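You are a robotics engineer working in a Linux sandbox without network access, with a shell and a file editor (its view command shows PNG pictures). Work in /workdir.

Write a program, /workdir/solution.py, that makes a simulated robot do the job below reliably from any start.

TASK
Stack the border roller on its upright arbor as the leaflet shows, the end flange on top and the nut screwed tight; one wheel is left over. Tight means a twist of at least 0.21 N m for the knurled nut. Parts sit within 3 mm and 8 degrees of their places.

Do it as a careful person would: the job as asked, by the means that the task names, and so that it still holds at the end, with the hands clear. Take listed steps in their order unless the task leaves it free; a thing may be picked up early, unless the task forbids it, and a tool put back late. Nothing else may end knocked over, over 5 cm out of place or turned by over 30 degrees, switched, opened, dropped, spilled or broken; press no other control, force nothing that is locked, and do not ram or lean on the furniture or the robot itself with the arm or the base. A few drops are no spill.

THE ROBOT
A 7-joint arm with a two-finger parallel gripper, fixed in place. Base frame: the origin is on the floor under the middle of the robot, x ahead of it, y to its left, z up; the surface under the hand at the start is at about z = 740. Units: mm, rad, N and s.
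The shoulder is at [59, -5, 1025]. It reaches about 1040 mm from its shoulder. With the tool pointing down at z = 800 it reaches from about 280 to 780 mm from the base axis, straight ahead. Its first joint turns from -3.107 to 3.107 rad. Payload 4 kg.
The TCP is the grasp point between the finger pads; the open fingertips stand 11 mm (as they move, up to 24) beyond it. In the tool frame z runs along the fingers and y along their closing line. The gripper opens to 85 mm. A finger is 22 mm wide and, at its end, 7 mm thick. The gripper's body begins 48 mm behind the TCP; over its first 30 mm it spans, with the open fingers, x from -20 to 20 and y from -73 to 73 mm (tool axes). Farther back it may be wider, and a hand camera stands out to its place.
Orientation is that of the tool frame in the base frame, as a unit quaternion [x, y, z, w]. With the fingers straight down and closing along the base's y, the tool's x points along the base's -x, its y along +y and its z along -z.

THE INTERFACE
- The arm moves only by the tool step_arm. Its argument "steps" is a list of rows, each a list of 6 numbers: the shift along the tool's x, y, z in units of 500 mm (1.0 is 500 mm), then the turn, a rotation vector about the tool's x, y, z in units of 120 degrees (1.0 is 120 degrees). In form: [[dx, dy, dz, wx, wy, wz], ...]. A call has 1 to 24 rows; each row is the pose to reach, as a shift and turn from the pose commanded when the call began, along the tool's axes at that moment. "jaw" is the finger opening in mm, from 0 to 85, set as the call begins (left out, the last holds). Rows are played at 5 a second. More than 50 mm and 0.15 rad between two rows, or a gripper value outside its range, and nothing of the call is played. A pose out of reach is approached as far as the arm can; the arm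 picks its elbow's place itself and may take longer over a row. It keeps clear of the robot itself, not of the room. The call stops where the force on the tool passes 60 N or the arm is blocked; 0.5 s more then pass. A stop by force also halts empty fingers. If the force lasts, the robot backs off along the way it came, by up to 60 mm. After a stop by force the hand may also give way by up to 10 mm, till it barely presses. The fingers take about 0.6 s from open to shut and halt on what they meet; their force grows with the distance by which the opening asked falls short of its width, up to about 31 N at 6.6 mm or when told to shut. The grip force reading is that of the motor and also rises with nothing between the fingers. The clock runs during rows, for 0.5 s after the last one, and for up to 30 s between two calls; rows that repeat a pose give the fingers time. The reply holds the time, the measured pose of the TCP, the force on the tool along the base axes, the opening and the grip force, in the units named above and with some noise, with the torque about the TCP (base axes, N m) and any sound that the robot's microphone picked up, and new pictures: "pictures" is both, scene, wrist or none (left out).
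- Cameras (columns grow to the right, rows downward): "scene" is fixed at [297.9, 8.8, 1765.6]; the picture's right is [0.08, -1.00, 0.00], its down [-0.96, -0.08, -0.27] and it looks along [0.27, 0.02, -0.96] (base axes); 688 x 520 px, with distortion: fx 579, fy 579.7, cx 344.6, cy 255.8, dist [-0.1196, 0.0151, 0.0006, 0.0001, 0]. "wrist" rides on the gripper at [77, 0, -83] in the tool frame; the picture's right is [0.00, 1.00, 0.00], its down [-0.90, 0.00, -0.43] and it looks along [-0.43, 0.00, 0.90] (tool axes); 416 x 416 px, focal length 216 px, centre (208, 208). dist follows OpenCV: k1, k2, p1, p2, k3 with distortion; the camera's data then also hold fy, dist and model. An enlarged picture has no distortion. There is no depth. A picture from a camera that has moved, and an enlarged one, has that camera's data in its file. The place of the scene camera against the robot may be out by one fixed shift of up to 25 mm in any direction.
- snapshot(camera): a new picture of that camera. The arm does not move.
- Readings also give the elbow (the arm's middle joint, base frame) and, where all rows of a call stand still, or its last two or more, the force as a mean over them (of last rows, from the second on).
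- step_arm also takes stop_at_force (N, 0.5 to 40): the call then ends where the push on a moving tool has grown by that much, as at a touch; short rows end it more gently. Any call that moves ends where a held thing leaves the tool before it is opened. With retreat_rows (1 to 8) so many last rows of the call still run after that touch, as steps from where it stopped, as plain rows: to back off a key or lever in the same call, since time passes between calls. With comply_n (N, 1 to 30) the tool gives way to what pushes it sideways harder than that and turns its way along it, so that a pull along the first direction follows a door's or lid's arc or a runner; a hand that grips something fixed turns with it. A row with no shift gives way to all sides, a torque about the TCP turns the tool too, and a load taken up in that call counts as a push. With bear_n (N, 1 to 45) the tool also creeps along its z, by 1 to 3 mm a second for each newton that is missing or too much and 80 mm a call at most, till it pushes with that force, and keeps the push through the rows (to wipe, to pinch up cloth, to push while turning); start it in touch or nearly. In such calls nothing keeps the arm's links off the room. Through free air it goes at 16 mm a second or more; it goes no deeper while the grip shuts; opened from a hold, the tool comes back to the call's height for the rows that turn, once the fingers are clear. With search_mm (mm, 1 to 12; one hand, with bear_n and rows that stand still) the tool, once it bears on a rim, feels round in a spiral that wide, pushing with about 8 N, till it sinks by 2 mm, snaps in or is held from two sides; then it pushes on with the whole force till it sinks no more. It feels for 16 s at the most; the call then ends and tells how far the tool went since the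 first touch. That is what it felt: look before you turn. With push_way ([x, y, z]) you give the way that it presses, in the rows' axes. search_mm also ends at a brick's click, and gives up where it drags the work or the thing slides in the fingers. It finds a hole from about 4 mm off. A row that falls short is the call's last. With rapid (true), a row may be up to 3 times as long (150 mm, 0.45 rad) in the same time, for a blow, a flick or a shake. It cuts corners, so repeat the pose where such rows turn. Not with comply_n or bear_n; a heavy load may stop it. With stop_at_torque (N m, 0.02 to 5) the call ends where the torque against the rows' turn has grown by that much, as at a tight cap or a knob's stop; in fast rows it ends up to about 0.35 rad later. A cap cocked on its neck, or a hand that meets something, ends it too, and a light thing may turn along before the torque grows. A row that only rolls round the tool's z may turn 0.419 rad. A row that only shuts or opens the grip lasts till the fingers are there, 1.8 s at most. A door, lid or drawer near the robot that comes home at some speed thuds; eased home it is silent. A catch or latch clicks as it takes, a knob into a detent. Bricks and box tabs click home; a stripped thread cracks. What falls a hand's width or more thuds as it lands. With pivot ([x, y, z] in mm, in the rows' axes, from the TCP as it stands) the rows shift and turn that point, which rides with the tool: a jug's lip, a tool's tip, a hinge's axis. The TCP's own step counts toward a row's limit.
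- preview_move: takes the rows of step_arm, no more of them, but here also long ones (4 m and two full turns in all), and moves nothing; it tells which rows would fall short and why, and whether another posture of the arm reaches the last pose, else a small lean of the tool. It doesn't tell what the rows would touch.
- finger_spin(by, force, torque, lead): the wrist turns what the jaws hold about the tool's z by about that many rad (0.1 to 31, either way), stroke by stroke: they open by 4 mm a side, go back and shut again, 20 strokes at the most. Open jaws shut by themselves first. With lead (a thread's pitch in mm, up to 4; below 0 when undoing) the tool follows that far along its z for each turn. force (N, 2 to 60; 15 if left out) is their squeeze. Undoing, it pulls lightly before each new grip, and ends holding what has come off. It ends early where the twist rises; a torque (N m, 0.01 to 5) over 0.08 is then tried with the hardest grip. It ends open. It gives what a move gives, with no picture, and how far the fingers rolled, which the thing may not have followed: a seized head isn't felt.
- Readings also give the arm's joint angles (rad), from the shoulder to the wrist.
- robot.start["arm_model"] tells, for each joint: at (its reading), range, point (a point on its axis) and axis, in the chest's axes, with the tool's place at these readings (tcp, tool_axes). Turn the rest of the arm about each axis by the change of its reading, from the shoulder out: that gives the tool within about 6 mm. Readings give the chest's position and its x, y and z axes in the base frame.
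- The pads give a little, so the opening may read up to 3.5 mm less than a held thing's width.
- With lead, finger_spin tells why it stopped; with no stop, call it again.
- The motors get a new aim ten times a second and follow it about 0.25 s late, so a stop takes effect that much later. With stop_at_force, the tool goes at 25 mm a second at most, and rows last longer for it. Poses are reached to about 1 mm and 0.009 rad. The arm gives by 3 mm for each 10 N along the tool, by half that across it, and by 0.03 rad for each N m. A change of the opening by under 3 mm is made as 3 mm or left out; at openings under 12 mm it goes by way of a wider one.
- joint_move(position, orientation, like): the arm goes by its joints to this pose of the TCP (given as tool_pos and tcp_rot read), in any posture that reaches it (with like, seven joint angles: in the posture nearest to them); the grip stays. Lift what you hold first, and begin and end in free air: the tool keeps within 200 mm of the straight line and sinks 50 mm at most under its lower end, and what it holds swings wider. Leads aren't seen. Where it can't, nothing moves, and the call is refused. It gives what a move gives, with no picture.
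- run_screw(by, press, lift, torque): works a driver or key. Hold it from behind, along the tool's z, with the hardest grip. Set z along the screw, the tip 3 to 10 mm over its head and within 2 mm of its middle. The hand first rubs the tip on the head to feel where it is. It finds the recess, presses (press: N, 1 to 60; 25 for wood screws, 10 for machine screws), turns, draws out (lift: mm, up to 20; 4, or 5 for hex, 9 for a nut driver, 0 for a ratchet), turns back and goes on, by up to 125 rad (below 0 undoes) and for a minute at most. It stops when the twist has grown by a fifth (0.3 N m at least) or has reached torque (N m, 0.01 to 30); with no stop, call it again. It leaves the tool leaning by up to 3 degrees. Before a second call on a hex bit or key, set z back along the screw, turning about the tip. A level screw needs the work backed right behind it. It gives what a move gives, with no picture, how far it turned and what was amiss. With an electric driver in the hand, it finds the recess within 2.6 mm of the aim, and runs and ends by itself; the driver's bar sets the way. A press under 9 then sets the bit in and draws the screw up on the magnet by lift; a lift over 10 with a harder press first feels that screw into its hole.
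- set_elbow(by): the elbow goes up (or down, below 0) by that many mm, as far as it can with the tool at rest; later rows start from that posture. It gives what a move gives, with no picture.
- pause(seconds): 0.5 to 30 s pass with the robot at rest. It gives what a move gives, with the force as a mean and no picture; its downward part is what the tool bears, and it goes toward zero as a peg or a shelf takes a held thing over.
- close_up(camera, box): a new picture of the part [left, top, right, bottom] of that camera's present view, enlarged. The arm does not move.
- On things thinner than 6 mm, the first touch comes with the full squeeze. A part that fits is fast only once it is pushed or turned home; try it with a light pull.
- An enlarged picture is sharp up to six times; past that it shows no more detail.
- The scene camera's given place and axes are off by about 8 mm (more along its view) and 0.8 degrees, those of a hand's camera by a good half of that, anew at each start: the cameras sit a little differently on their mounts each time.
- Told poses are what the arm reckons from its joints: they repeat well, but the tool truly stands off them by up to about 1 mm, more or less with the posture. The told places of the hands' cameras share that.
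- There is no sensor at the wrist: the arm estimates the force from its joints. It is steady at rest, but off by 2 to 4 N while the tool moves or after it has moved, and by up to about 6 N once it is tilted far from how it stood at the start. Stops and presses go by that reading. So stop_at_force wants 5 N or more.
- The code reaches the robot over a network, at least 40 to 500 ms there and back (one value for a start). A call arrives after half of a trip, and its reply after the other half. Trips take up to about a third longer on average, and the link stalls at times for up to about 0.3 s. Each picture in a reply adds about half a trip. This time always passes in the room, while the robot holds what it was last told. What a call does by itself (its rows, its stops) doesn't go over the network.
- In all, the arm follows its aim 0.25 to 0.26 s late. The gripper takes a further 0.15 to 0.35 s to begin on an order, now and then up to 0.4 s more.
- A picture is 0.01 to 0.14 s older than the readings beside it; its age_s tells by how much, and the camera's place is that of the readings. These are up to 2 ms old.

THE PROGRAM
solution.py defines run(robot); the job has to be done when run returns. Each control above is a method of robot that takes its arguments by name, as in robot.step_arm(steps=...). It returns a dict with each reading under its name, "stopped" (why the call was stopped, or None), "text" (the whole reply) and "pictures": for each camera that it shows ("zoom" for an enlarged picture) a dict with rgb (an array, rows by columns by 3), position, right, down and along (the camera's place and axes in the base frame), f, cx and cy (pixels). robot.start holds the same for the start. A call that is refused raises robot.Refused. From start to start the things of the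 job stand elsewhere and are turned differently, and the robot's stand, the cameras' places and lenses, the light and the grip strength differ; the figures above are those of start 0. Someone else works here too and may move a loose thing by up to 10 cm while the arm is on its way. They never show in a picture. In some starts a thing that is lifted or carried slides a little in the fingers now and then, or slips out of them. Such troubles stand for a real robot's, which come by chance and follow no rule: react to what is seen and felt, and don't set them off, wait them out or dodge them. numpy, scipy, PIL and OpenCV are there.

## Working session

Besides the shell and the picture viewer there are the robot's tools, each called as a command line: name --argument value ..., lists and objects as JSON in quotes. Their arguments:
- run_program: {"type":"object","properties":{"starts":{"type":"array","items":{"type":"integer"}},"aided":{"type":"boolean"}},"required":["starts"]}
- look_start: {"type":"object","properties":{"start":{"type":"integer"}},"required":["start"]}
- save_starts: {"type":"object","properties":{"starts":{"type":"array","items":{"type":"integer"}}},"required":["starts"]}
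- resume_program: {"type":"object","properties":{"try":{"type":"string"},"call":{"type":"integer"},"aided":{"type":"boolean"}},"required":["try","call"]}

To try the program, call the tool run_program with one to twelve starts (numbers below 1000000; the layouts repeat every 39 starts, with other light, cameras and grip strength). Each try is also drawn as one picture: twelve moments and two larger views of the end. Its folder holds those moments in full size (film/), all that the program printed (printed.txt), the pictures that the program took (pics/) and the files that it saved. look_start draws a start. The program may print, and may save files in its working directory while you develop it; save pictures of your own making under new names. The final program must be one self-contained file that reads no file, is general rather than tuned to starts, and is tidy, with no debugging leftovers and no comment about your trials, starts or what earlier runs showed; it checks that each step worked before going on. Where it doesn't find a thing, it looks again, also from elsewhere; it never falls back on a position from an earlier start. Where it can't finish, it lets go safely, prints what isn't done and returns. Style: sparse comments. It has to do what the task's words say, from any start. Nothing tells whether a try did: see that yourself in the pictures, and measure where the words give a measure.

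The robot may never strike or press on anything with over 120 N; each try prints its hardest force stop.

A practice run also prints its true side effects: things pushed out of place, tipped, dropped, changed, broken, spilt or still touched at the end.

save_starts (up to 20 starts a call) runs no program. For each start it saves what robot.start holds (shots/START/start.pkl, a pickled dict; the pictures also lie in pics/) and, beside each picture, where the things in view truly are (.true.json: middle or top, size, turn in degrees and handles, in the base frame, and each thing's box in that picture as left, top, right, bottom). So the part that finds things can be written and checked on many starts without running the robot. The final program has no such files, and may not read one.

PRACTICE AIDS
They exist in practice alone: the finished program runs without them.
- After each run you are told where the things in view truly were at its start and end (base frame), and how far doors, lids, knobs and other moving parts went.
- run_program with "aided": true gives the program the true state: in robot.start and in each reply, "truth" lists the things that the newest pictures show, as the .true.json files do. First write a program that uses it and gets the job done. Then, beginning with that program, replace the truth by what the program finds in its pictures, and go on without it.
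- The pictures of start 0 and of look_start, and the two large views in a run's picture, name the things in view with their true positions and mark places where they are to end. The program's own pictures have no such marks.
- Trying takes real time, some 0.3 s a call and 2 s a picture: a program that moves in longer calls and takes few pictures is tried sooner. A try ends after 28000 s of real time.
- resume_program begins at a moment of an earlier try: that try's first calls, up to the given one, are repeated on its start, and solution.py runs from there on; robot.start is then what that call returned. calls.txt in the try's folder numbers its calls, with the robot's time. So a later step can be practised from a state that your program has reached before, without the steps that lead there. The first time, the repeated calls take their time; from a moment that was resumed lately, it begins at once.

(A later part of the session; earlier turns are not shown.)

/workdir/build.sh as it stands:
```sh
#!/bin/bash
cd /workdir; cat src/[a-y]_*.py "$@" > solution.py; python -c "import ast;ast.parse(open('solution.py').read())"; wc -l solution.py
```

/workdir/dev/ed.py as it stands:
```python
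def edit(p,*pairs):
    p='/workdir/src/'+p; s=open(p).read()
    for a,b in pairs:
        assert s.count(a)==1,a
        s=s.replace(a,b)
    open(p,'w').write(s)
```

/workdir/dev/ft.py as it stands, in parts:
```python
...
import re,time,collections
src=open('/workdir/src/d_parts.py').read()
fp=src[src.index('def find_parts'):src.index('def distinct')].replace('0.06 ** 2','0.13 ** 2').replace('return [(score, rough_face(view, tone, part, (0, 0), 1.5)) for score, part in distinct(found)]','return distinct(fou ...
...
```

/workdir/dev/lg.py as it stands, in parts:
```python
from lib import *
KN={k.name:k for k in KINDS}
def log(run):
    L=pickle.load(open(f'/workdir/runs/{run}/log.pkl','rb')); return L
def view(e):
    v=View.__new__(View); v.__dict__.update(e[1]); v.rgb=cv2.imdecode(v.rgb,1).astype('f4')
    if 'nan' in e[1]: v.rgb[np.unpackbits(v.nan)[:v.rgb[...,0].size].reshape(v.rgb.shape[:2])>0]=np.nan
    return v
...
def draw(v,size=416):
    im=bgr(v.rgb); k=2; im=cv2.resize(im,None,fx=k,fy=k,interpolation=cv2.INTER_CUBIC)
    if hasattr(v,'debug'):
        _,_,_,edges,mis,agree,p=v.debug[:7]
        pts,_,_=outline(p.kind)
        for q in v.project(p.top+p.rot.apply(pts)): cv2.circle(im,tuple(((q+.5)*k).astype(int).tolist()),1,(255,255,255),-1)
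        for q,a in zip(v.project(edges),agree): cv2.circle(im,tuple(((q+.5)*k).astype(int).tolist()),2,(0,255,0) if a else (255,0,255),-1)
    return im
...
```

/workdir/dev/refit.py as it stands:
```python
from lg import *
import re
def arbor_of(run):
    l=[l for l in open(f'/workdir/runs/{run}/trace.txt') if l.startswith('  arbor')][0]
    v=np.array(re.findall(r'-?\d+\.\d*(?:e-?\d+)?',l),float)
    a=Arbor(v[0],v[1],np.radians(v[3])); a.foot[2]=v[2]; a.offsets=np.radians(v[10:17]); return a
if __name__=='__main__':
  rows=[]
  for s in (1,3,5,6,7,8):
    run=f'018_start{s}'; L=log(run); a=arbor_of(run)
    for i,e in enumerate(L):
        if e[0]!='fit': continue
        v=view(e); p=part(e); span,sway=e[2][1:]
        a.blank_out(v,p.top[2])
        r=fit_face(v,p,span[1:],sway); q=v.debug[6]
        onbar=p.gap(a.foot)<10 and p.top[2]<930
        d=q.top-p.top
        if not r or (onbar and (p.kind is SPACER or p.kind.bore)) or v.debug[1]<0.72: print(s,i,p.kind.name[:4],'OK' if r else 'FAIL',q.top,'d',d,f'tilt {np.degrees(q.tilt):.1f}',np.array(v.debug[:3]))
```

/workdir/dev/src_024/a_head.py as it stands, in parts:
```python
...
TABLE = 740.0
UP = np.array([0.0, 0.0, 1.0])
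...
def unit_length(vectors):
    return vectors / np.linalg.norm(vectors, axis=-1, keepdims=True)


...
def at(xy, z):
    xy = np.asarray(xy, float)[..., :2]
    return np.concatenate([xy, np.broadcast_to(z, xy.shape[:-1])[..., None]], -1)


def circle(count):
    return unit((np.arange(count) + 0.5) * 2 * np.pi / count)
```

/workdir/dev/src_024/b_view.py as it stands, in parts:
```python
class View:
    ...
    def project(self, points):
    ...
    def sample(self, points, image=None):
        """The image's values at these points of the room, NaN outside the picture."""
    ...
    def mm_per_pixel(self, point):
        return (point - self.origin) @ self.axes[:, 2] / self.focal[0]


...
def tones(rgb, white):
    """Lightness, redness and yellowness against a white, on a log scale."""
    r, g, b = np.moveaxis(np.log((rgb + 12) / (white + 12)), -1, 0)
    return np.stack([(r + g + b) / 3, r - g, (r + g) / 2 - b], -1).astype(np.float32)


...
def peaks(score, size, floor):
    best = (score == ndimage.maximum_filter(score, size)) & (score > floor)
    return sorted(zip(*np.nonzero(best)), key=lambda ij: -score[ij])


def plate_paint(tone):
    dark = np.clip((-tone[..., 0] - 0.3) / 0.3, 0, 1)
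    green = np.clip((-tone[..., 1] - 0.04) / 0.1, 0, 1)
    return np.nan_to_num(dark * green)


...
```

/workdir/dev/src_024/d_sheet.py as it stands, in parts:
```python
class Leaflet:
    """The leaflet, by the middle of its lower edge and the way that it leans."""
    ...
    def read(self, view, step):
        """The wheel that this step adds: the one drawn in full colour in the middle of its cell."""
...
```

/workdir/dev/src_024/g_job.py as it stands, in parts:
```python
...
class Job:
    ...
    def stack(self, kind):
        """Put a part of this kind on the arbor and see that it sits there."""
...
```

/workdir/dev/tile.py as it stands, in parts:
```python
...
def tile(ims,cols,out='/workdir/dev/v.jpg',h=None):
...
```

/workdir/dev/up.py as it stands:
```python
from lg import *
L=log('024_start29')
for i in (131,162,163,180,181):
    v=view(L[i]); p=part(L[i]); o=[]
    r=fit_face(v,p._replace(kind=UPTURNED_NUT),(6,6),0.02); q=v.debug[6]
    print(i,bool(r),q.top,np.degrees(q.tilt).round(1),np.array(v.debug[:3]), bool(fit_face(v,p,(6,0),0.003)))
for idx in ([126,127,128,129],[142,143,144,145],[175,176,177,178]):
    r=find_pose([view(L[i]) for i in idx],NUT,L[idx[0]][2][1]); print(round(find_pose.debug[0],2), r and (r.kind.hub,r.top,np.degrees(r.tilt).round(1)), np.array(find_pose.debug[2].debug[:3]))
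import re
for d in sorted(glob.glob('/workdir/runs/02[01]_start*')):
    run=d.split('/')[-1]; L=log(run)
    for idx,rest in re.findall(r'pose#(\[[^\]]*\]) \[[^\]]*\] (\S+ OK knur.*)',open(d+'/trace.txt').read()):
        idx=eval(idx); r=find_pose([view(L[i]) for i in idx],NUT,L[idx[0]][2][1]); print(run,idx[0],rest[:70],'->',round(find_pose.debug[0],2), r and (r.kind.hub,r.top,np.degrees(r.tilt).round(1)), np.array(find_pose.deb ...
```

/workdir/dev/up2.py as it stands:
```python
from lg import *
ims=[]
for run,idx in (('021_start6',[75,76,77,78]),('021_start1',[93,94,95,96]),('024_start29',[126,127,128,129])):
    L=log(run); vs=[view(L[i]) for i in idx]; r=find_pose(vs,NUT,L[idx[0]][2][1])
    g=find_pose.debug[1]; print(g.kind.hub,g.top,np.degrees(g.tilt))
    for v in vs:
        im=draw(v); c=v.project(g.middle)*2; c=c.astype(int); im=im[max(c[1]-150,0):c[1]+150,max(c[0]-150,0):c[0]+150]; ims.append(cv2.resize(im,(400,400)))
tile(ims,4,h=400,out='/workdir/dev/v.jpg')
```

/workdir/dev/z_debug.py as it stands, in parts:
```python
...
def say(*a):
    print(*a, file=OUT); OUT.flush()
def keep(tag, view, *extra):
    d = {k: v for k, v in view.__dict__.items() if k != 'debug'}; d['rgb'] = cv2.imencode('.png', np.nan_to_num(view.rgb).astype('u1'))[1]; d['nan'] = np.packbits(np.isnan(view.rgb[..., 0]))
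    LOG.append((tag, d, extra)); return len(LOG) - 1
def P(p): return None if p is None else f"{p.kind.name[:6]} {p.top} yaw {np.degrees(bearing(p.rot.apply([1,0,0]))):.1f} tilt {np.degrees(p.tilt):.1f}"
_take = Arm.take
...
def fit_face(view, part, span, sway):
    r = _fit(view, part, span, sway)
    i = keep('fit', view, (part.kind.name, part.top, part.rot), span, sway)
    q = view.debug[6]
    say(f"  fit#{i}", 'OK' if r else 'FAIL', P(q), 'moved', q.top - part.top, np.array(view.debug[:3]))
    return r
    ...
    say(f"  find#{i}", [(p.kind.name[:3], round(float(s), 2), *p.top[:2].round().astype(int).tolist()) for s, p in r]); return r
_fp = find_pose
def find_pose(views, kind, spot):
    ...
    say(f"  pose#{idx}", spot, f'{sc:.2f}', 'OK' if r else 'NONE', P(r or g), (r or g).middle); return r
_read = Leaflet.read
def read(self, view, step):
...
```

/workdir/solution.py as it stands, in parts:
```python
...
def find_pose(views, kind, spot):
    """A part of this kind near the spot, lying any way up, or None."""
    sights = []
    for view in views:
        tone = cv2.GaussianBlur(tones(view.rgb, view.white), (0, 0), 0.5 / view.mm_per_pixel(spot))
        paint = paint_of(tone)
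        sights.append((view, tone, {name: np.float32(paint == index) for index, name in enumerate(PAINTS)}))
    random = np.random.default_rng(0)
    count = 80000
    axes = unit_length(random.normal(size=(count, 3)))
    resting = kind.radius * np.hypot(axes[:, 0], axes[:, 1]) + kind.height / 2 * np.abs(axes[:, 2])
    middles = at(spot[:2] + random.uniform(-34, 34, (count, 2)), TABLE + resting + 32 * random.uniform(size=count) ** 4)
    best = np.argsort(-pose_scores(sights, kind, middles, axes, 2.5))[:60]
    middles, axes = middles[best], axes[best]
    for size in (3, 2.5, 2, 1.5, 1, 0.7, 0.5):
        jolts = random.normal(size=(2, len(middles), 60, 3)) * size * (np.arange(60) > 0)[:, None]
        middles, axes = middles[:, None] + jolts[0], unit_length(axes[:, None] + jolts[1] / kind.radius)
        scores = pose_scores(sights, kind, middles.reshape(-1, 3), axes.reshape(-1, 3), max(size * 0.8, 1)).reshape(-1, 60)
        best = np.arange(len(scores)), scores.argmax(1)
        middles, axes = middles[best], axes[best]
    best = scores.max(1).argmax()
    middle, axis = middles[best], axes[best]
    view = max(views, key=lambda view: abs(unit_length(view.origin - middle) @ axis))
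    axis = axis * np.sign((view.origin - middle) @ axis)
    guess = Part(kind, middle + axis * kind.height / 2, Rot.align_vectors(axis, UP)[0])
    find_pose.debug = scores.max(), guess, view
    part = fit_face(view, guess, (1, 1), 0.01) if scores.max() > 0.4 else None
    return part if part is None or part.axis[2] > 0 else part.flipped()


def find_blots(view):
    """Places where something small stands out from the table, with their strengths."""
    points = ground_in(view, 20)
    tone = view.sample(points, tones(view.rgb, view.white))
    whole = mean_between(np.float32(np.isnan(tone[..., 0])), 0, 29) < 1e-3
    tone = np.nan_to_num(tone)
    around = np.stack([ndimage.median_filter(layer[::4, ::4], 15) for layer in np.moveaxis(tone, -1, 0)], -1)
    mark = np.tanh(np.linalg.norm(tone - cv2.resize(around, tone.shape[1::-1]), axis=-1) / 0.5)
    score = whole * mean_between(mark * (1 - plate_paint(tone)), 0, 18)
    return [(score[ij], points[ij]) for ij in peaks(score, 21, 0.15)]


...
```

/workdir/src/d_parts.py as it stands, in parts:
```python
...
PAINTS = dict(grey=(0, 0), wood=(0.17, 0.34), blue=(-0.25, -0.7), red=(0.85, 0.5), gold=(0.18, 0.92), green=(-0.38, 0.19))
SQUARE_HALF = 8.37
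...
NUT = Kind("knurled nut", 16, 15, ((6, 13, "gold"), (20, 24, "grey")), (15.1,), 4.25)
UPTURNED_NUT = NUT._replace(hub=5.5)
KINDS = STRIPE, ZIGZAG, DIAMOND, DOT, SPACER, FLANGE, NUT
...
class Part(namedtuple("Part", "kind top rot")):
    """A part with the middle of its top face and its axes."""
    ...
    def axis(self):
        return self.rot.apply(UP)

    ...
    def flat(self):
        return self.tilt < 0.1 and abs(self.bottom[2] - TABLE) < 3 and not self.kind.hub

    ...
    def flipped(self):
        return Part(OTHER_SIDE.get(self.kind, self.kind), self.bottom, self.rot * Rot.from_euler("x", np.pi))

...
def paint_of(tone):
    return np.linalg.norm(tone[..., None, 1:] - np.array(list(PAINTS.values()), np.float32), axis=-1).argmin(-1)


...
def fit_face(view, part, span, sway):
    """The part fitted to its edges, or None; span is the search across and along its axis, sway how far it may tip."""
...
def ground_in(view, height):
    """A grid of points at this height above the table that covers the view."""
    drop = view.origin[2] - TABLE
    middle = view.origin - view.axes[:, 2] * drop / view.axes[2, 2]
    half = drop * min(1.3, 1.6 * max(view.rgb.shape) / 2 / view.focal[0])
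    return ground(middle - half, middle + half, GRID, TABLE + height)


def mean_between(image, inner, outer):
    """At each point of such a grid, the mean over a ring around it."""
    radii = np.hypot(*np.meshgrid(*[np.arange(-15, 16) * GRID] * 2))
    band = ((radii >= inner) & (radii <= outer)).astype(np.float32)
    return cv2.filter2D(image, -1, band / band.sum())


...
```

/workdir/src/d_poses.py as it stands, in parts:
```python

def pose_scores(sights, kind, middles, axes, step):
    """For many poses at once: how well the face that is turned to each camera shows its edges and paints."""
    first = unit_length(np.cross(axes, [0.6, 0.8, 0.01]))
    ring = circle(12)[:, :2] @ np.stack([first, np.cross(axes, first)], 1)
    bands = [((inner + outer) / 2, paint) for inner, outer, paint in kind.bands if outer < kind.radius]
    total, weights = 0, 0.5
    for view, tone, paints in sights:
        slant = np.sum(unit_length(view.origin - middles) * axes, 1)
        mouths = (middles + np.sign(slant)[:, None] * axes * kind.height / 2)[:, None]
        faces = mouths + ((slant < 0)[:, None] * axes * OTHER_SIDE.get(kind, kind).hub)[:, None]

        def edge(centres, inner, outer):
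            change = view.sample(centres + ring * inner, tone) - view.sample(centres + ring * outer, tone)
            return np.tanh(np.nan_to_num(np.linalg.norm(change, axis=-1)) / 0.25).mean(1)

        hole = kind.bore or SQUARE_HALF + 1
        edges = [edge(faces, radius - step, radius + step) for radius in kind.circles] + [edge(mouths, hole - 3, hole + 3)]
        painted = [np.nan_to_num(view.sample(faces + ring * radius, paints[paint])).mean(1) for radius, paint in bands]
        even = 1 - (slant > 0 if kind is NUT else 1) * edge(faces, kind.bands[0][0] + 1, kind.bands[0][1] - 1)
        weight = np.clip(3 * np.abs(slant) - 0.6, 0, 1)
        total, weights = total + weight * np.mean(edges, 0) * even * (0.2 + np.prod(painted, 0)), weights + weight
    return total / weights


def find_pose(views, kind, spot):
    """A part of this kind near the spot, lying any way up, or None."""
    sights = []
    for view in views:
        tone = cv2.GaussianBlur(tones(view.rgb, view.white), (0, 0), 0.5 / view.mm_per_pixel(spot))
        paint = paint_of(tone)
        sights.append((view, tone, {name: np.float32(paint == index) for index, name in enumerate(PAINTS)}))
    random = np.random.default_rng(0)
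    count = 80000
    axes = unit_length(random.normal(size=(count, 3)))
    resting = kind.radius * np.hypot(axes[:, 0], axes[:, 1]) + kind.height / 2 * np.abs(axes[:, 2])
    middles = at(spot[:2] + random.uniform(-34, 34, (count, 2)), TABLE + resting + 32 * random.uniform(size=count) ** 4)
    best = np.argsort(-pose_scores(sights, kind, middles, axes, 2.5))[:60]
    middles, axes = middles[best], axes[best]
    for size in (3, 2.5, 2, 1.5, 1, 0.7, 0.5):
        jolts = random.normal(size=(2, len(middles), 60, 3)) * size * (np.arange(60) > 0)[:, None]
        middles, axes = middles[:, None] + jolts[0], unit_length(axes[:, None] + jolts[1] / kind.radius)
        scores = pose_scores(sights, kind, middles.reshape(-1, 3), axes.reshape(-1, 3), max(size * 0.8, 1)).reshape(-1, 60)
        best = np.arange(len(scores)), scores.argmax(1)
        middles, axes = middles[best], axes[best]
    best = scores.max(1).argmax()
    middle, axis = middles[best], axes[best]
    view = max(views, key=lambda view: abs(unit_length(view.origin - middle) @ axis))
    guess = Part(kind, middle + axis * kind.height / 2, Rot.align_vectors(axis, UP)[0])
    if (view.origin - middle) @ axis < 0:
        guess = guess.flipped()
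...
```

```bash
cd /workdir && ./build.sh dev/z_debug.py; cat dev/lib.py | head -30; cd dev && time python up2.py
```

```text
1427 solution.py
import glob,sys,pickle,json
sys.path.insert(0,'/workdir/dev')
from tile import tile
for f in sorted(glob.glob('/workdir/src/[a-y]_*.py')): exec(compile(open(f).read(),f,'exec'))
np.set_printoptions(suppress=True,linewidth=200,precision=2)
def start(s): return pickle.load(open(f'/workdir/shots/{s}/start.pkl','rb'))
def bgr(x): return np.ascontiguousarray(np.nan_to_num(x)[...,::-1].clip(0,255).astype('u1'))
def load(path):
    L=pickle.load(open(path,'rb')); out={}
    for k,vs in L.items():
        if k=='truth': out[k]=vs; continue
        out[k]=[]
        for d,pose in vs:
            v=View.__new__(View); v.__dict__.update(d); v.rgb=v.rgb.astype('f4'); v.pose=pose; v.white=table_colour(v.rgb); out[k].append(v)
    return out
import re
def session(s):
    "calibrated views of the collecting run"
    L=load(f'/workdir/runs/009_start{s}/log.pkl'); K=Kinematics(start(s))
    Q=[np.array(re.findall(r'\[([^\]]*)\]',l)[1].split(),float) for l in open(f'/workdir/runs/009_start{s}/printed.txt') if '[' in l][2:]
    for v,q in zip(L['plate'],Q): v.chain=K.forward(q)[2:]
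    for v,q in zip(L['stud'],Q[1:]): v.chain=K.forward(q)[2:]
    a=Arbor(*find_plates(L['plate'][0])[0][1:])
    for v in L['plate']: a.sight(v,[0,1,2,3],WASHER_RADIUS,16); a.fit()
    for v in L['stud']: a.sight(v,[4],STUD_RADIUS,3)
    a.fit()
    for k in ('survey','full','leaflet'):
        for v in L[k]: v.set_mount(a.mount)
    T=json.load(open(f'/workdir/shots/{s}/pics/000_scene.true.json'))['things']
    T+=[t for t in L['truth'] if not any(t['centre']==u['centre'] for u in T)]
5.5 [ 648.69 -290.92  757.78] 13.082787308532902
5.5 [571.91 139.42 757.99] 59.47480263157703
5.5 [347.91 360.83 755.04] 2.0902884551967804
real	0m9.796s
user	0m8.864s
sys	0m1.316s
```

View /workdir/dev/v.jpg

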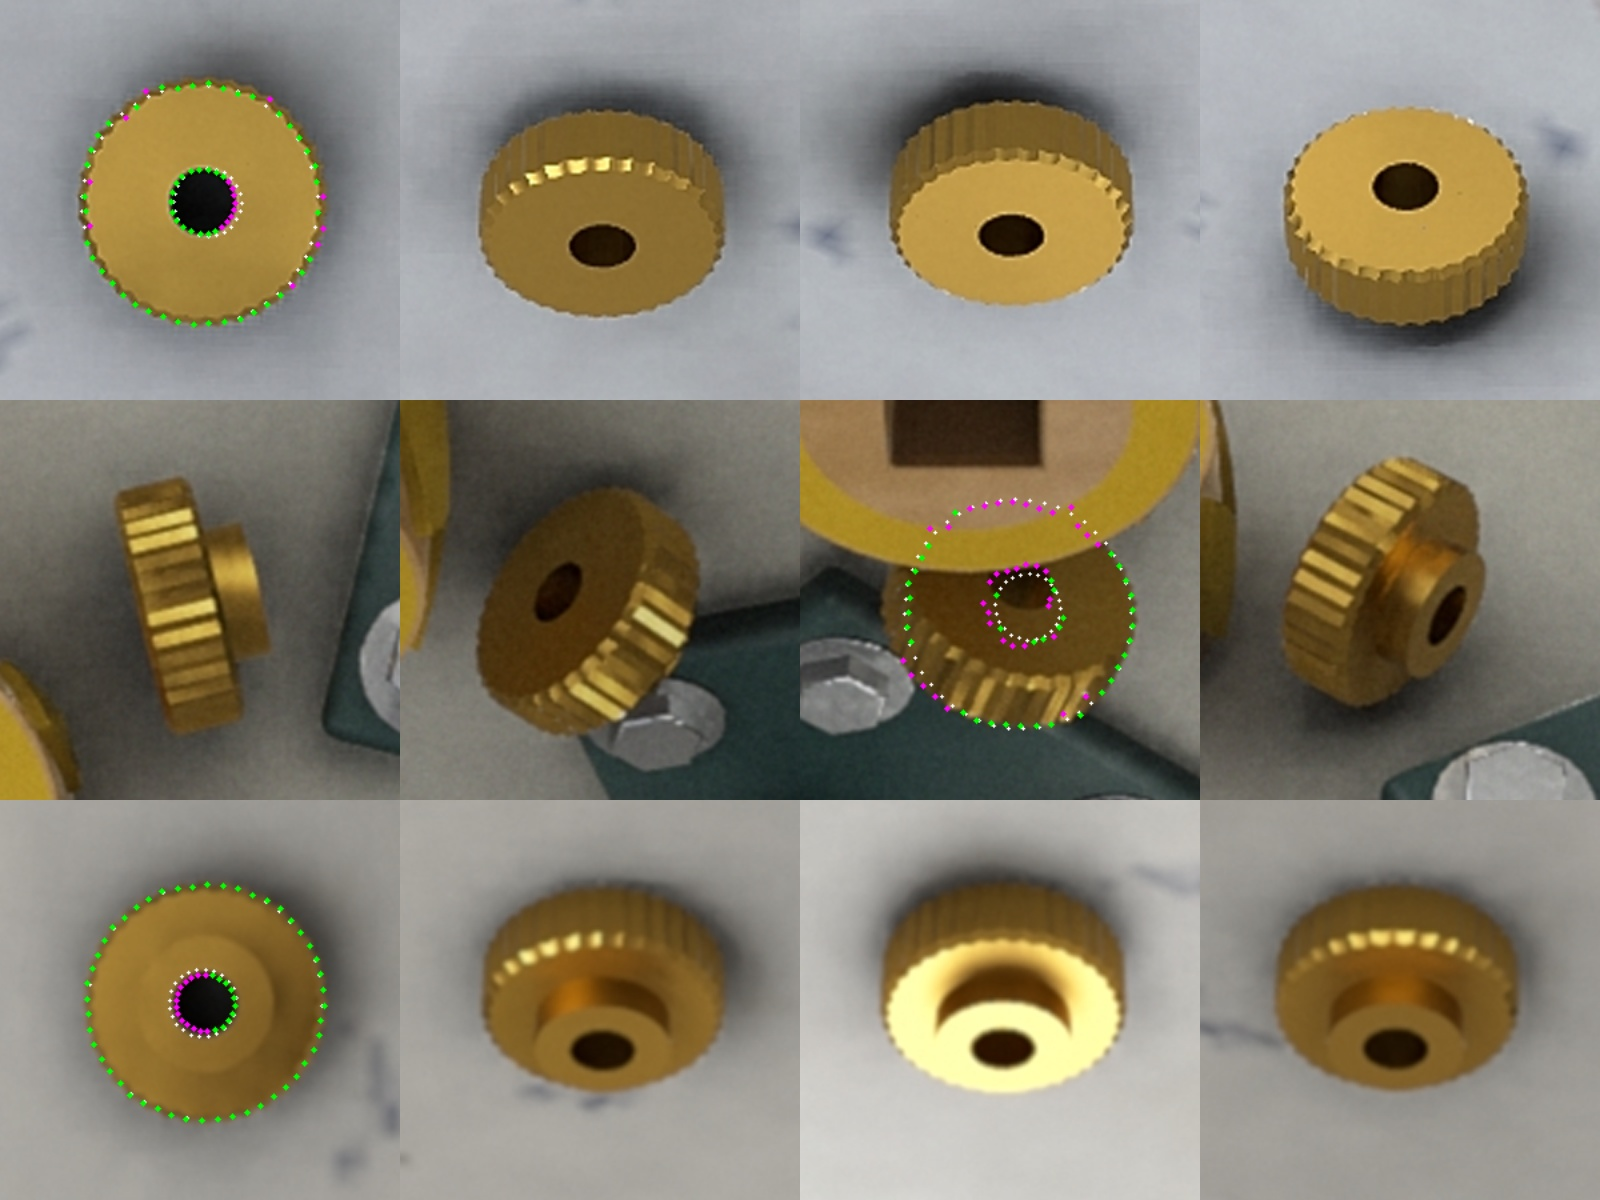

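```bash
cd /workdir/dev && python - <<'E'
from ed import edit
edit('d_poses.py',
("""        hole = kind.bore or SQUARE_HALF + 1
        edges = [edge(faces, radius - step, radius + step) for radius in kind.circles] + [edge(mouths, hole - 3, hole + 3)]
""","""        edges = [edge(faces, radius - step, radius + step) for radius in kind.circles] + [edge(mouths, hole - slack, hole + slack)]
"""),
("""    total, weights = 0, 0.5
""","""    hole, slack = (kind.bore, step) if kind.bore else (SQUARE_HALF + 1, 3)
    plain = (6, 8) if kind is NUT else np.add(kind.bands[0][:2], [1, -1])
    total, weights = 0, 0.5
"""),
("""1 - (slant > 0 if kind is NUT else 1) * edge(faces, kind.bands[0][0] + 1, kind.bands[0][1] - 1)""","1 - edge(mouths, *plain)"))
edit('d_parts.py',("NUT._replace(hub=5.5)","NUT._replace(bore=4.0, hub=5.5)"))
E
time python up.py
```

```text
131 True [347.52 359.   753.69] 0.4 [1.   0.98 1.  ] False
162 True [349.76 362.23 760.25] 1.5 [1.   0.71 1.  ] False
163 True [349.51 362.4  758.79] 0.8 [1.   0.75 1.  ] False
180 True [347.44 365.5  759.8 ] 1.5 [1.   0.71 1.  ] False
181 True [347.53 365.34 758.45] 0.7 [1.   0.67 1.  ] False
0.69 (5.5, array([348.6 , 359.91, 761.47]), np.float64(3.7)) [0.75 1.   1.  ]
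0.66 (5.5, array([348.49, 359.97, 761.3 ]), np.float64(2.2)) [0.88 1.   1.  ]
0.68 (5.5, array([346.55, 363.13, 761.48]), np.float64(2.9)) [0.83 1.   1.  ]
021_start1 93 0.50 OK knurle [579.98 126.23 757.1 ] yaw 28.8 tilt 86.4 [576.57 132.8 -> 0.62 None [0.17 0.56 1.  ]
021_start1 246 0.67 OK knurle [579.48 127.41 757.29] yaw 31.0 tilt 89.3 [575.68 133.8 -> 0.73 None [0.75 0.4  1.  ]
021_start6 75 0.88 OK knurle [ 648.84 -289.29  758.04] yaw -0.0 tilt 1.1 [ 648.72 -2 -> 0.75 (0, array([ 648.77, -289.25,  758.44]), np.float64(4.9)) [0.88 0.92 1.  ]
021_start6 138 0.88 OK knurle [ 648.71 -289.17  758.52] yaw -0.0 tilt 1.8 [ 648.63 -2 -> 0.77 (0, array([ 648.68, -289.18,  759.3 ]), np.float64(3.6)) [1.   0.94 1.  ]
021_start6 206 0.85 OK knurle [ 648.88 -289.09  759.22] yaw 0.0 tilt 0.3 [ 648.91 -28 -> 0.74 (0, array([ 648.82, -289.07,  760.35]), np.float64(6.3)) [0.88 0.98 1.  ]
real	0m24.909s
user	0m23.555s
sys	0m2.729s
```

```bash
cd /workdir/dev && cat > up3.py <<'E'
from lg import *
ims=[]
S=[('021_start6',75),('021_start6',138),('021_start6',206),('021_start1',93),('021_start1',246),('024_start29',126),('024_start29',142),('024_start29',175)]
for run,i0 in S:
    L=log(run); vs=[view(L[i]) for i in range(i0,i0+4)]; r=find_pose(vs,NUT,L[i0][2][1])
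    sc,g,_=find_pose.debug; o=[]
    for v in vs:
        s=unit_length(v.origin-g.middle)@g.axis; h=g if s>0 else g.flipped()
        f=fit_face(v,h,(1,1),0.01); o.append(f"{s:.2f}:{int(bool(f))} {v.debug[0]:.2f} {v.debug[1]:.2f}")
        if run=='021_start1':
            im=draw(v); c=v.project(g.middle)*2; c=c.astype(int); im=im[max(c[1]-150,0):c[1]+150,max(c[0]-150,0):c[0]+150]; ims.append(cv2.resize(im,(400,400)))
    print(f'{sc:.2f}',bool(r),g.kind.hub,g.middle,np.degrees(g.tilt).round(1),o)
tile(ims,4,h=400,out='/workdir/dev/v.jpg')
E
python up3.py
```

```text
0.75 True 0 [ 648.95 -289.9   749.84] 5.2 ['1.00:1 0.88 0.92', '0.71:1 1.00 0.79', '0.67:1 1.00 0.96', '0.75:1 1.00 0.90']
0.77 True 0 [ 648.8  -289.86  749.43] 3.8 ['1.00:1 1.00 0.94', '0.70:1 1.00 0.83', '0.66:1 1.00 0.94', '0.74:1 1.00 0.90']
0.74 True 0 [ 649.68 -289.99  749.83] 6.7 ['0.99:1 0.88 0.98', '0.70:1 1.00 0.77', '0.69:1 1.00 0.88', '0.77:1 1.00 0.94']
0.62 False 5.5 [575.61 135.95 757.83] 81.2 ['0.16:0 0.21 0.50', '0.57:0 0.50 0.38', '0.85:0 0.17 0.56', '-0.20:0 0.38 0.48']
0.73 False 0 [575.42 135.08 756.88] 79.3 ['0.18:0 0.42 0.23', '0.60:1 0.75 0.54', '0.86:0 0.75 0.40', '-0.20:0 0.38 0.44']
0.69 True 5.5 [348.14 360.95 748.15] 4.8 ['1.00:1 0.75 1.00', '0.59:1 1.00 0.60', '0.68:1 0.62 1.00', '0.63:1 1.00 0.67']
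0.66 True 5.5 [348.19 360.81 747.94] 2.6 ['1.00:1 0.88 1.00', '0.62:1 1.00 0.65', '0.66:1 0.62 1.00', '0.65:1 1.00 0.60']
0.68 True 5.5 [345.92 364.09 748.13] 3.7 ['1.00:1 0.83 1.00', '0.60:1 1.00 0.62', '0.67:1 0.67 1.00', '0.64:1 1.00 0.62']
```

View /workdir/dev/v.jpg

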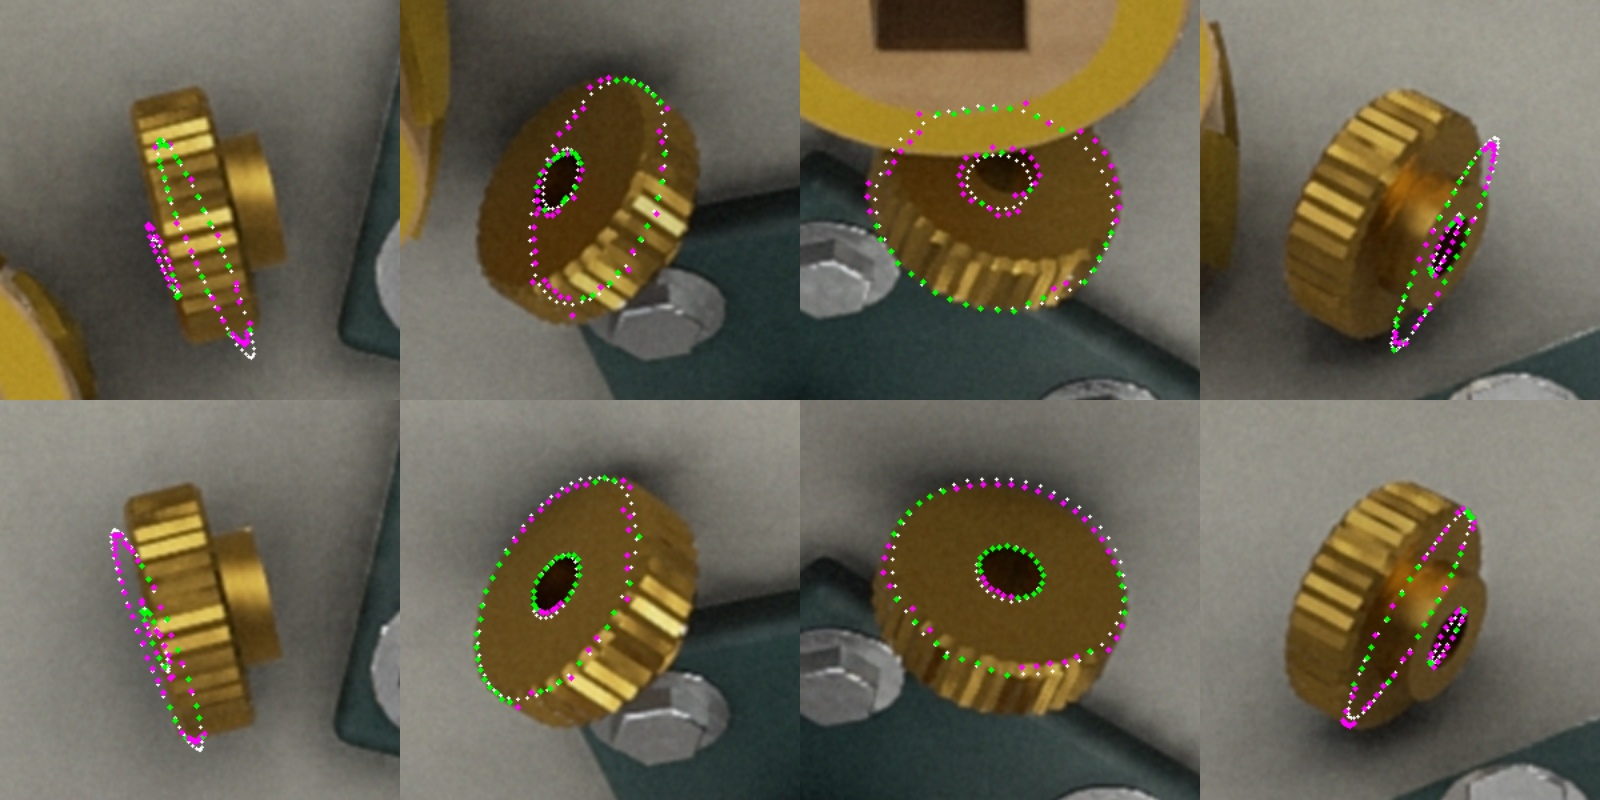

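```bash
cd /workdir/dev && python - <<'E'
s=open('/workdir/src/d_poses.py').read()
i=s.index('def pose_scores'); j=s.index('def find_pose')
s=s[:i]+'''def pose_scores(sights, kind, middles, axes, step):
    """For many poses at once: how well the face that is turned to each camera shows its edges and paints."""
    first = unit_length(np.cross(axes, [0.6, 0.8, 0.01]))
    ring = circle(12)[:, :2] @ np.stack([first, np.cross(axes, first)], 1)
    bands = [((inner + outer) / 2, paint) for inner, outer, paint in kind.bands if outer < kind.radius]
    hole, slack = (kind.bore, step) if kind.bore else (SQUARE_HALF + 1, 3)
    total, weights = 0, 0.5
    for view, tone, paints in sights:
        towards = unit_length(view.origin - middles)
        slant = np.sum(towards * axes, 1)
        front = (np.sign(slant)[:, None] * axes)[:, None]
        faces = middles[:, None] + front * kind.height / 2

        def edge(centres, inner, outer):
            change = view.sample(centres + ring * inner, tone) - view.sample(centres + ring * outer, tone)
            return np.tanh(np.nan_to_num(np.linalg.norm(change, axis=-1)) / 0.25).mean(1)

        if kind is NUT:  # all of one colour, so its outline counts
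            upper = (ring @ towards[..., None] > 0) != (slant > 0)[:, None, None]
            rims = middles[:, None] + axes[:, None] * np.where(upper, 1, 2 * UPTURNED_NUT.hub / kind.height - 1) * kind.height / 2
            edges, uneven = [edge(rims, 15.6 - step, 15.6 + step)], edge(faces, 6, 8)
        else:
            edges = [edge(faces, radius - step, radius + step) for radius in kind.circles]
            uneven = edge(faces, kind.bands[0][0] + 1, kind.bands[0][1] - 1)
        edges.append(edge(faces, hole - slack, hole + slack))
        painted = [np.nan_to_num(view.sample(faces + ring * radius, paints[paint])).mean(1) for radius, paint in bands]
        weight = np.clip(3 * np.abs(slant) - 0.6, 0, 1)
        total, weights = total + weight * np.mean(edges, 0) * (1 - uneven) * (0.2 + np.prod(painted, 0)), weights + weight
    return total / weights


'''+s[j:]
open('/workdir/src/d_poses.py','w').write(s)
E
python up3.py
```

```text
0.76 True 0 [ 649.49 -290.74  748.97] 8.5 ['0.99:1 0.88 0.88', '0.71:1 1.00 0.75', '0.70:1 1.00 0.69', '0.78:1 1.00 0.75']
0.79 True 0 [ 649.01 -289.81  749.6 ] 4.1 ['1.00:1 1.00 0.94', '0.70:1 1.00 0.85', '0.67:1 1.00 0.92', '0.75:1 1.00 0.88']
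0.77 True 0 [ 649.29 -289.97  749.76] 6.3 ['0.99:1 0.96 1.00', '0.70:1 1.00 0.75', '0.69:1 1.00 0.88', '0.77:1 1.00 0.92']
0.64 False 0 [575.34 134.53 756.01] 79.7 ['0.19:0 0.38 0.38', '0.62:1 0.96 0.85', '0.86:0 0.71 0.33', '-0.21:0 0.50 0.35']
0.79 False 0 [575.51 134.69 756.43] 80.1 ['0.17:0 0.38 0.40', '0.58:1 0.75 0.69', '0.86:0 0.75 0.44', '-0.20:0 0.46 0.33']
0.60 True 5.5 [347.82 360.84 747.84] 6.2 ['0.99:1 0.62 1.00', '0.58:1 0.96 0.73', '0.72:1 0.67 1.00', '0.58:1 0.96 0.81']
0.57 True 5.5 [347.5  360.56 747.52] 8.0 ['0.99:1 0.62 1.00', '0.58:1 0.96 0.71', '0.75:1 0.67 1.00', '0.55:1 0.83 0.81']
0.59 False 5.5 [345.6  364.14 747.48] 9.2 ['0.99:0 0.54 1.00', '0.53:1 0.92 0.75', '0.73:1 0.67 1.00', '0.56:1 0.88 0.69']
```

View /workdir/dev/v.jpg

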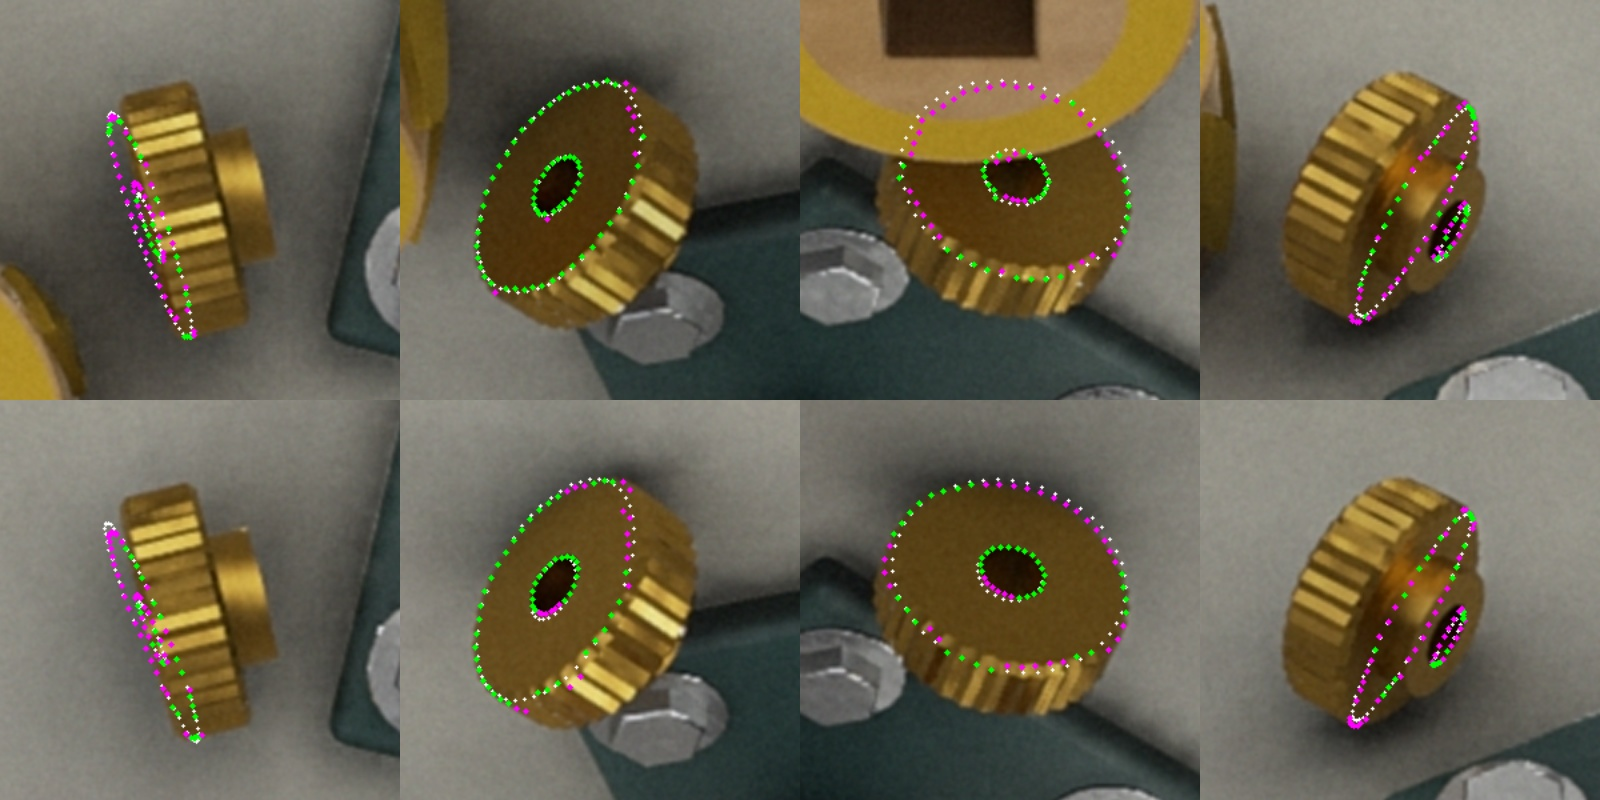

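```bash
cd /workdir/dev && cat odd.py | head -30; cat > up4.py <<'E'
from lg import *
import lib
src=open('/workdir/src/d_poses.py').read()
S=[('021_start6',75),('021_start6',138),('021_start6',206),('021_start1',93),('021_start1',246),('024_start29',126),('024_start29',142),('024_start29',175)]
D=[]
for run,i0 in S:
    L=log(run); D.append(([view(L[i]) for i in range(i0,i0+4)],L[i0][2][1]))
for name,reps in dict(a=[("max(size * 0.8, 1)","max(size * 0.8, 0.4)"),("0.7, 0.5)","0.7, 0.5, 0.4, 0.3)")],
   b=[("axis=-1)) / 0.25)","axis=-1)) / (0.8 if kind is NUT else 0.25))"),("0.7, 0.5)","0.7, 0.5, 0.4, 0.3)")],
   c=[("axis=-1)) / 0.25)","axis=-1)) / (0.8 if kind is NUT else 0.25))"),("0.7, 0.5)","0.7, 0.5, 0.4, 0.3)"),("np.clip(3 * np.abs(slant) - 0.6, 0, 1)","np.clip(3 * np.abs(slant) - 0.6, 0.3, 1)")],
   ).items():
    s=src
    for a,b in reps:
        assert a in s; s=s.replace(a,b)
    exec(s); print(name)
    for vs,spot in D:
        r=find_pose(vs,NUT,spot); sc,g,_=find_pose.debug; print(f'  {sc:.2f}',bool(r),g.kind.hub,g.middle,np.degrees(g.tilt).round(1))
E
python up4.py
```

```text
from refit import *
def cases():
    out=[]
    for s in (1,5,6):
        run=f'020_start{s}'; L=log(run); a=arbor_of(run); cur=None
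        for e in L:
            if e[0]=='odd':
                mode,name,mid,az,tilt=e[2]
                if cur is None or not np.allclose(cur['mid'],mid): cur=dict(s=s,mode=mode,kind=KN[name],mid=mid,views=[],dirs=[],arbor=a); out.append(cur)
                cur['views'].append(view(e)); cur['dirs'].append((az,tilt))
    return out
if __name__=='__main__':
    C=cases(); ims=[]
    for c in [C[i] for i in (0,1,2,5,7,10,13,16)]:
        for k in range(5):
            im=bgr(c['views'][k].rgb); cv2.putText(im,str(c['dirs'][k]),(5,30),0,1,(0,255,255),2); ims.append(im)
    tile(ims,10,h=200,out='v.jpg')
a
  0.62 True 0 [ 648.97 -289.84  749.62] 4.6
  0.66 True 0 [ 649.19 -289.4   749.76] 4.4
  0.64 True 0 [ 649.17 -289.93  749.84] 4.1
  0.50 False 0 [575.33 134.85 756.3 ] 80.1
  0.64 False 0 [575.47 135.12 756.73] 80.2
  0.51 True 5.5 [348.08 360.53 748.09] 2.9
  0.49 True 5.5 [347.75 360.46 747.95] 3.2
  0.51 True 5.5 [346.   363.74 747.74] 4.5
b
  0.61 True 0 [ 649.05 -289.55  749.74] 4.7
  0.63 True 0 [ 648.39 -289.23  749.71] 2.3
  0.62 True 0 [ 648.99 -289.7   749.9 ] 3.2
  0.47 True 0 [574.95 134.19 757.04] 87.4
  0.59 False 0 [575.47 135.17 756.83] 80.7
  0.53 True 5.5 [348.1  360.48 748.09] 2.0
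  0.52 True 5.5 [348.03 360.75 747.93] 2.2
  0.52 True 5.5 [345.94 363.86 747.8 ] 3.1
c
  0.61 True 0 [ 649.21 -289.41  749.63] 6.5
  0.63 True 0 [ 648.89 -289.28  749.67] 2.6
  0.62 True 0 [ 649.07 -289.81  749.81] 3.5
  0.44 True 0 [574.95 134.1  757.58] 90.2
  0.54 True 0 [574.73 133.77 757.41] 89.9
  0.53 True 5.5 [348.05 360.37 747.91] 2.3
  0.52 True 5.5 [348.03 360.75 747.93] 2.2
  0.53 True 5.5 [346.02 363.85 747.94] 2.3
```

```bash
cd /workdir/dev && cat > /workdir/src/d_poses.py <<'E'


def pose_scores(sights, kind, middles, axes, step):
    """For many poses at once: how well the face that is turned to each camera shows its edges and paints."""
    first = unit_length(np.cross(axes, [0.6, 0.8, 0.01]))
    ring = circle(12)[:, :2] @ np.stack([first, np.cross(axes, first)], 1)
    bands = [((inner + outer) / 2, paint) for inner, outer, paint in kind.bands if outer < kind.radius]
    hole, slack = (kind.bore, step) if kind.bore else (SQUARE_HALF + 1, 3)
    contrast, least_weight = (0.7, 0.3) if kind is NUT else (0.25, 0)
    total, weights = 0, 0.5
    for view, tone, paints in sights:
        towards = unit_length(view.origin - middles)
        slant = np.sum(towards * axes, 1)
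        faces = (middles + np.sign(slant)[:, None] * axes * kind.height / 2)[:, None]

        def edge(centres, inner, outer):
            change = view.sample(centres + ring * inner, tone) - view.sample(centres + ring * outer, tone)
            return np.tanh(np.nan_to_num(np.linalg.norm(change, axis=-1)) / contrast).mean(1)

        if kind is NUT:  # face and side look alike, so the silhouette stands in for the face's edge
            upper = (ring @ towards[..., None] > 0) != (slant > 0)[:, None, None]
            rims = middles[:, None] + axes[:, None] * np.where(upper, kind.height / 2, UPTURNED_NUT.hub - kind.height / 2)
            edges, uneven = [edge(rims, 15.6 - step, 15.6 + step)], edge(faces, 6, 8)
        else:
            edges = [edge(faces, radius - step, radius + step) for radius in kind.circles]
            uneven = edge(faces, kind.bands[0][0] + 1, kind.bands[0][1] - 1)
        edges.append(edge(faces, hole - slack, hole + slack))
        painted = [np.nan_to_num(view.sample(faces + ring * radius, paints[paint])).mean(1) for radius, paint in bands]
        weight = np.clip(3 * np.abs(slant) - 0.6, least_weight, 1)
        total, weights = total + weight * np.mean(edges, 0) * (1 - uneven) * (0.2 + np.prod(painted, 0)), weights + weight
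    return total / weights


def likeliest_pose(views, kind, spot):
    """The best of many random poses near the spot, refined, with its score."""
    sights = []
    for view in views:
        tone = cv2.GaussianBlur(tones(view.rgb, view.white), (0, 0), 0.5 / view.mm_per_pixel(spot))
        paint = paint_of(tone)
        sights.append((view, tone, {name: np.float32(paint == index) for index, name in enumerate(PAINTS)}))
    random = np.random.default_rng(0)
    count = 80000
    axes = unit_length(random.normal(size=(count, 3)))
    resting = kind.radius * np.hypot(axes[:, 0], axes[:, 1]) + kind.height / 2 * np.abs(axes[:, 2])
    middles = at(spot[:2] + random.uniform(-34, 34, (count, 2)), TABLE + resting + 32 * random.uniform(size=count) ** 4)
    best = np.argsort(-pose_scores(sights, kind, middles, axes, 2.5))[:60]
    middles, axes = middles[best], axes[best]
    for size in (3, 2.5, 2, 1.5, 1, 0.7, 0.5, 0.4, 0.3):
        jolts = random.normal(size=(2, len(middles), 60, 3)) * size * (np.arange(60) > 0)[:, None]
        middles, axes = middles[:, None] + jolts[0], unit_length(axes[:, None] + jolts[1] / kind.radius)
        scores = pose_scores(sights, kind, middles.reshape(-1, 3), axes.reshape(-1, 3), max(size * 0.8, 1)).reshape(-1, 60)
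        best = np.arange(len(scores)), scores.argmax(1)
        middles, axes = middles[best], axes[best]
    best = scores.max(1).argmax()
    return scores.max(), Part(kind, middles[best] + axes[best] * kind.height / 2, Rot.align_vectors(axes[best], UP)[0])


def find_pose(views, kind, spot):
    """A part of this kind near the spot, lying any way up, or None."""
    score, guess = likeliest_pose(views, kind, spot)
    slants = np.array([unit_length(view.origin - guess.middle) @ guess.axis for view in views])
    for index in np.argsort(-np.abs(slants))[:2] if score > 0.4 else ():
        part = fit_face(views[index], guess if slants[index] > 0 else guess.flipped(), (1, 0.2), 0.01)
        if part:
            return part if part.axis[2] > 0 else part.flipped()
    return None


def find_blots(view):
    """Places where something small stands out from the table, with their strengths."""
    points = ground_in(view, 20)
    tone = view.sample(points, tones(view.rgb, view.white))
    whole = mean_between(np.float32(np.isnan(tone[..., 0])), 0, 29) < 1e-3
    tone = np.nan_to_num(tone)
    around = np.stack([ndimage.median_filter(layer[::4, ::4], 15) for layer in np.moveaxis(tone, -1, 0)], -1)
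    mark = np.tanh(np.linalg.norm(tone - cv2.resize(around, tone.shape[1::-1]), axis=-1) / 0.5)
    score = whole * mean_between(mark * (1 - plate_paint(tone)), 0, 18)
    return [(score[ij], points[ij]) for ij in peaks(score, 21, 0.15)]
E
python - <<'E'
from ed import edit
edit('d_parts.py',("return self.tilt < 0.1 and abs","return self.tilt * self.kind.radius < 2.8 and abs"))
s=open('z_debug.py').read()
a=s.index("_fp = find_pose"); b=s.index("_read = Leaflet.read")
s=s[:a]+'''_lp = likeliest_pose; LAST = []
def likeliest_pose(*a):
    r = _lp(*a); LAST[:] = r; return r
_fp = find_pose
def find_pose(views, kind, spot):
    r = _fp(views, kind, spot); sc, g = LAST
    idx = [keep('side', v, kind.name, spot) for v in views]
    say(f"  pose#{idx}", spot, f'{sc:.2f}', 'OK' if r else 'NONE', P(r or g), (r or g).middle); return r
'''+s[b:]
s=s.replace('''f"{p.kind.name[:6]} {p.top}''','''f"{p.kind.name[:6]}{'^' if p.kind.hub else ''} {p.top}''')
s=s.replace("(part.kind.name, part.top, part.rot), span, sway)","(part.kind.name + '^' * bool(part.kind.hub), part.top, part.rot), span, sway)")
open('z_debug.py','w').write(s)
s=open('lg.py').read().replace("KN={k.name:k for k in KINDS}","KN={k.name:k for k in KINDS}; KN[NUT.name+'^']=UPTURNED_NUT"); open('lg.py','w').write(s)
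E
cat > reposes.py <<'E'
from lg import *
import re
from multiprocessing import Pool
def one(d):
    run=d.split('/')[-1]; out=[]
    rows=re.findall(r'pose#(\[[^\]]*\]) \[[^\]]*\] (\S+) (\S+) (\w+)\^? +\w* *\[([^\]]*)\] yaw \S+ tilt (\S+) \[([^\]]*)\]',open(d+'/trace.txt').read())
    if rows: L=log(run)
    for idx,sc,ok,_,top,tilt,mid in rows:
        idx=eval(idx); vs=[view(L[i]) for i in idx]; k=KN[L[idx[0]][2][0]]
        r=find_pose(vs,k,L[idx[0]][2][1]); mid=np.array(mid.split(),float)
        same=(ok=='OK')==bool(r) and (not r or (np.linalg.norm(r.middle-mid)<2 and abs(np.degrees(r.tilt)-float(tilt))<4))
        out.append((same and not (r and k is NUT),f"{run} {idx[0]} {k.name[:6]} {sc} {ok} {mid} {tilt} -> {r and (r.kind.hub,r.middle,float(np.degrees(r.tilt).round(1)))}"))
    return out
if __name__=='__main__':
    R=sum(Pool(2).map(one,sorted(glob.glob('/workdir/runs/02[1-4]_start*')),1),[])
    print(len(R),sum(s for s,_ in R))
    for s,t in R:
        if not s: print(t)
E
time OMP_NUM_THREADS=1 python reposes.py
```

```text
110 97
021_start1 93 knurle 0.50 OK [576.57 132.89 756.63] 86.4 -> (5.5, array([575.45, 134.04, 757.78]), 86.6)
021_start1 161 spacer 0.62 OK [645.45 359.37 761.15] 89.6 -> (0, array([645.44, 357.88, 762.5 ]), 89.0)
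021_start1 166 knurle 0.49 NONE [568.81 138.83 764.1 ] 88.9 -> (5.5, array([575.32, 133.84, 757.61]), 88.0)
021_start1 246 knurle 0.67 OK [575.68 133.88 757.19] 89.3 -> (5.5, array([575.16, 133.87, 757.52]), 88.0)
021_start6 75 knurle 0.88 OK [ 648.72 -289.38  750.54] 1.1 -> (0, array([ 649.32, -289.31,  749.8 ]), 4.3)
021_start6 80 stripe 0.68 OK [ 657.29 -175.5   753.65] 88.4 -> None
021_start6 138 knurle 0.88 OK [ 648.63 -289.4   751.03] 1.8 -> (0, array([ 648.89, -288.96,  749.84]), 2.3)
021_start6 206 knurle 0.85 OK [ 648.91 -289.12  751.72] 0.3 -> (0, array([ 648.69, -289.07,  749.97]), 1.3)
024_start29 90 stripe 0.98 OK [578.29 366.27 744.1 ] 1.8 -> (0, array([578.3 , 366.16, 746.18]), 2.5)
024_start29 126 knurle 0.40 NONE [344.23 363.73 749.1 ] 34.5 -> (5.5, array([348.12, 360.33, 748.45]), 2.8)
024_start29 142 knurle 0.40 NONE [344.41 363.59 749.49] 35.0 -> (5.5, array([348.16, 360.25, 748.45]), 1.8)
024_start29 157 knurle 0.41 NONE [344.16 363.58 749.48] 35.9 -> (5.5, array([348.16, 360.25, 748.26]), 2.8)
024_start29 175 knurle 0.40 NONE [341.94 366.88 750.12] 38.0 -> (5.5, array([346.11, 363.55, 748.5 ]), 2.0)
real	5m25.192s
user	6m58.786s
sys	0m45.159s
```

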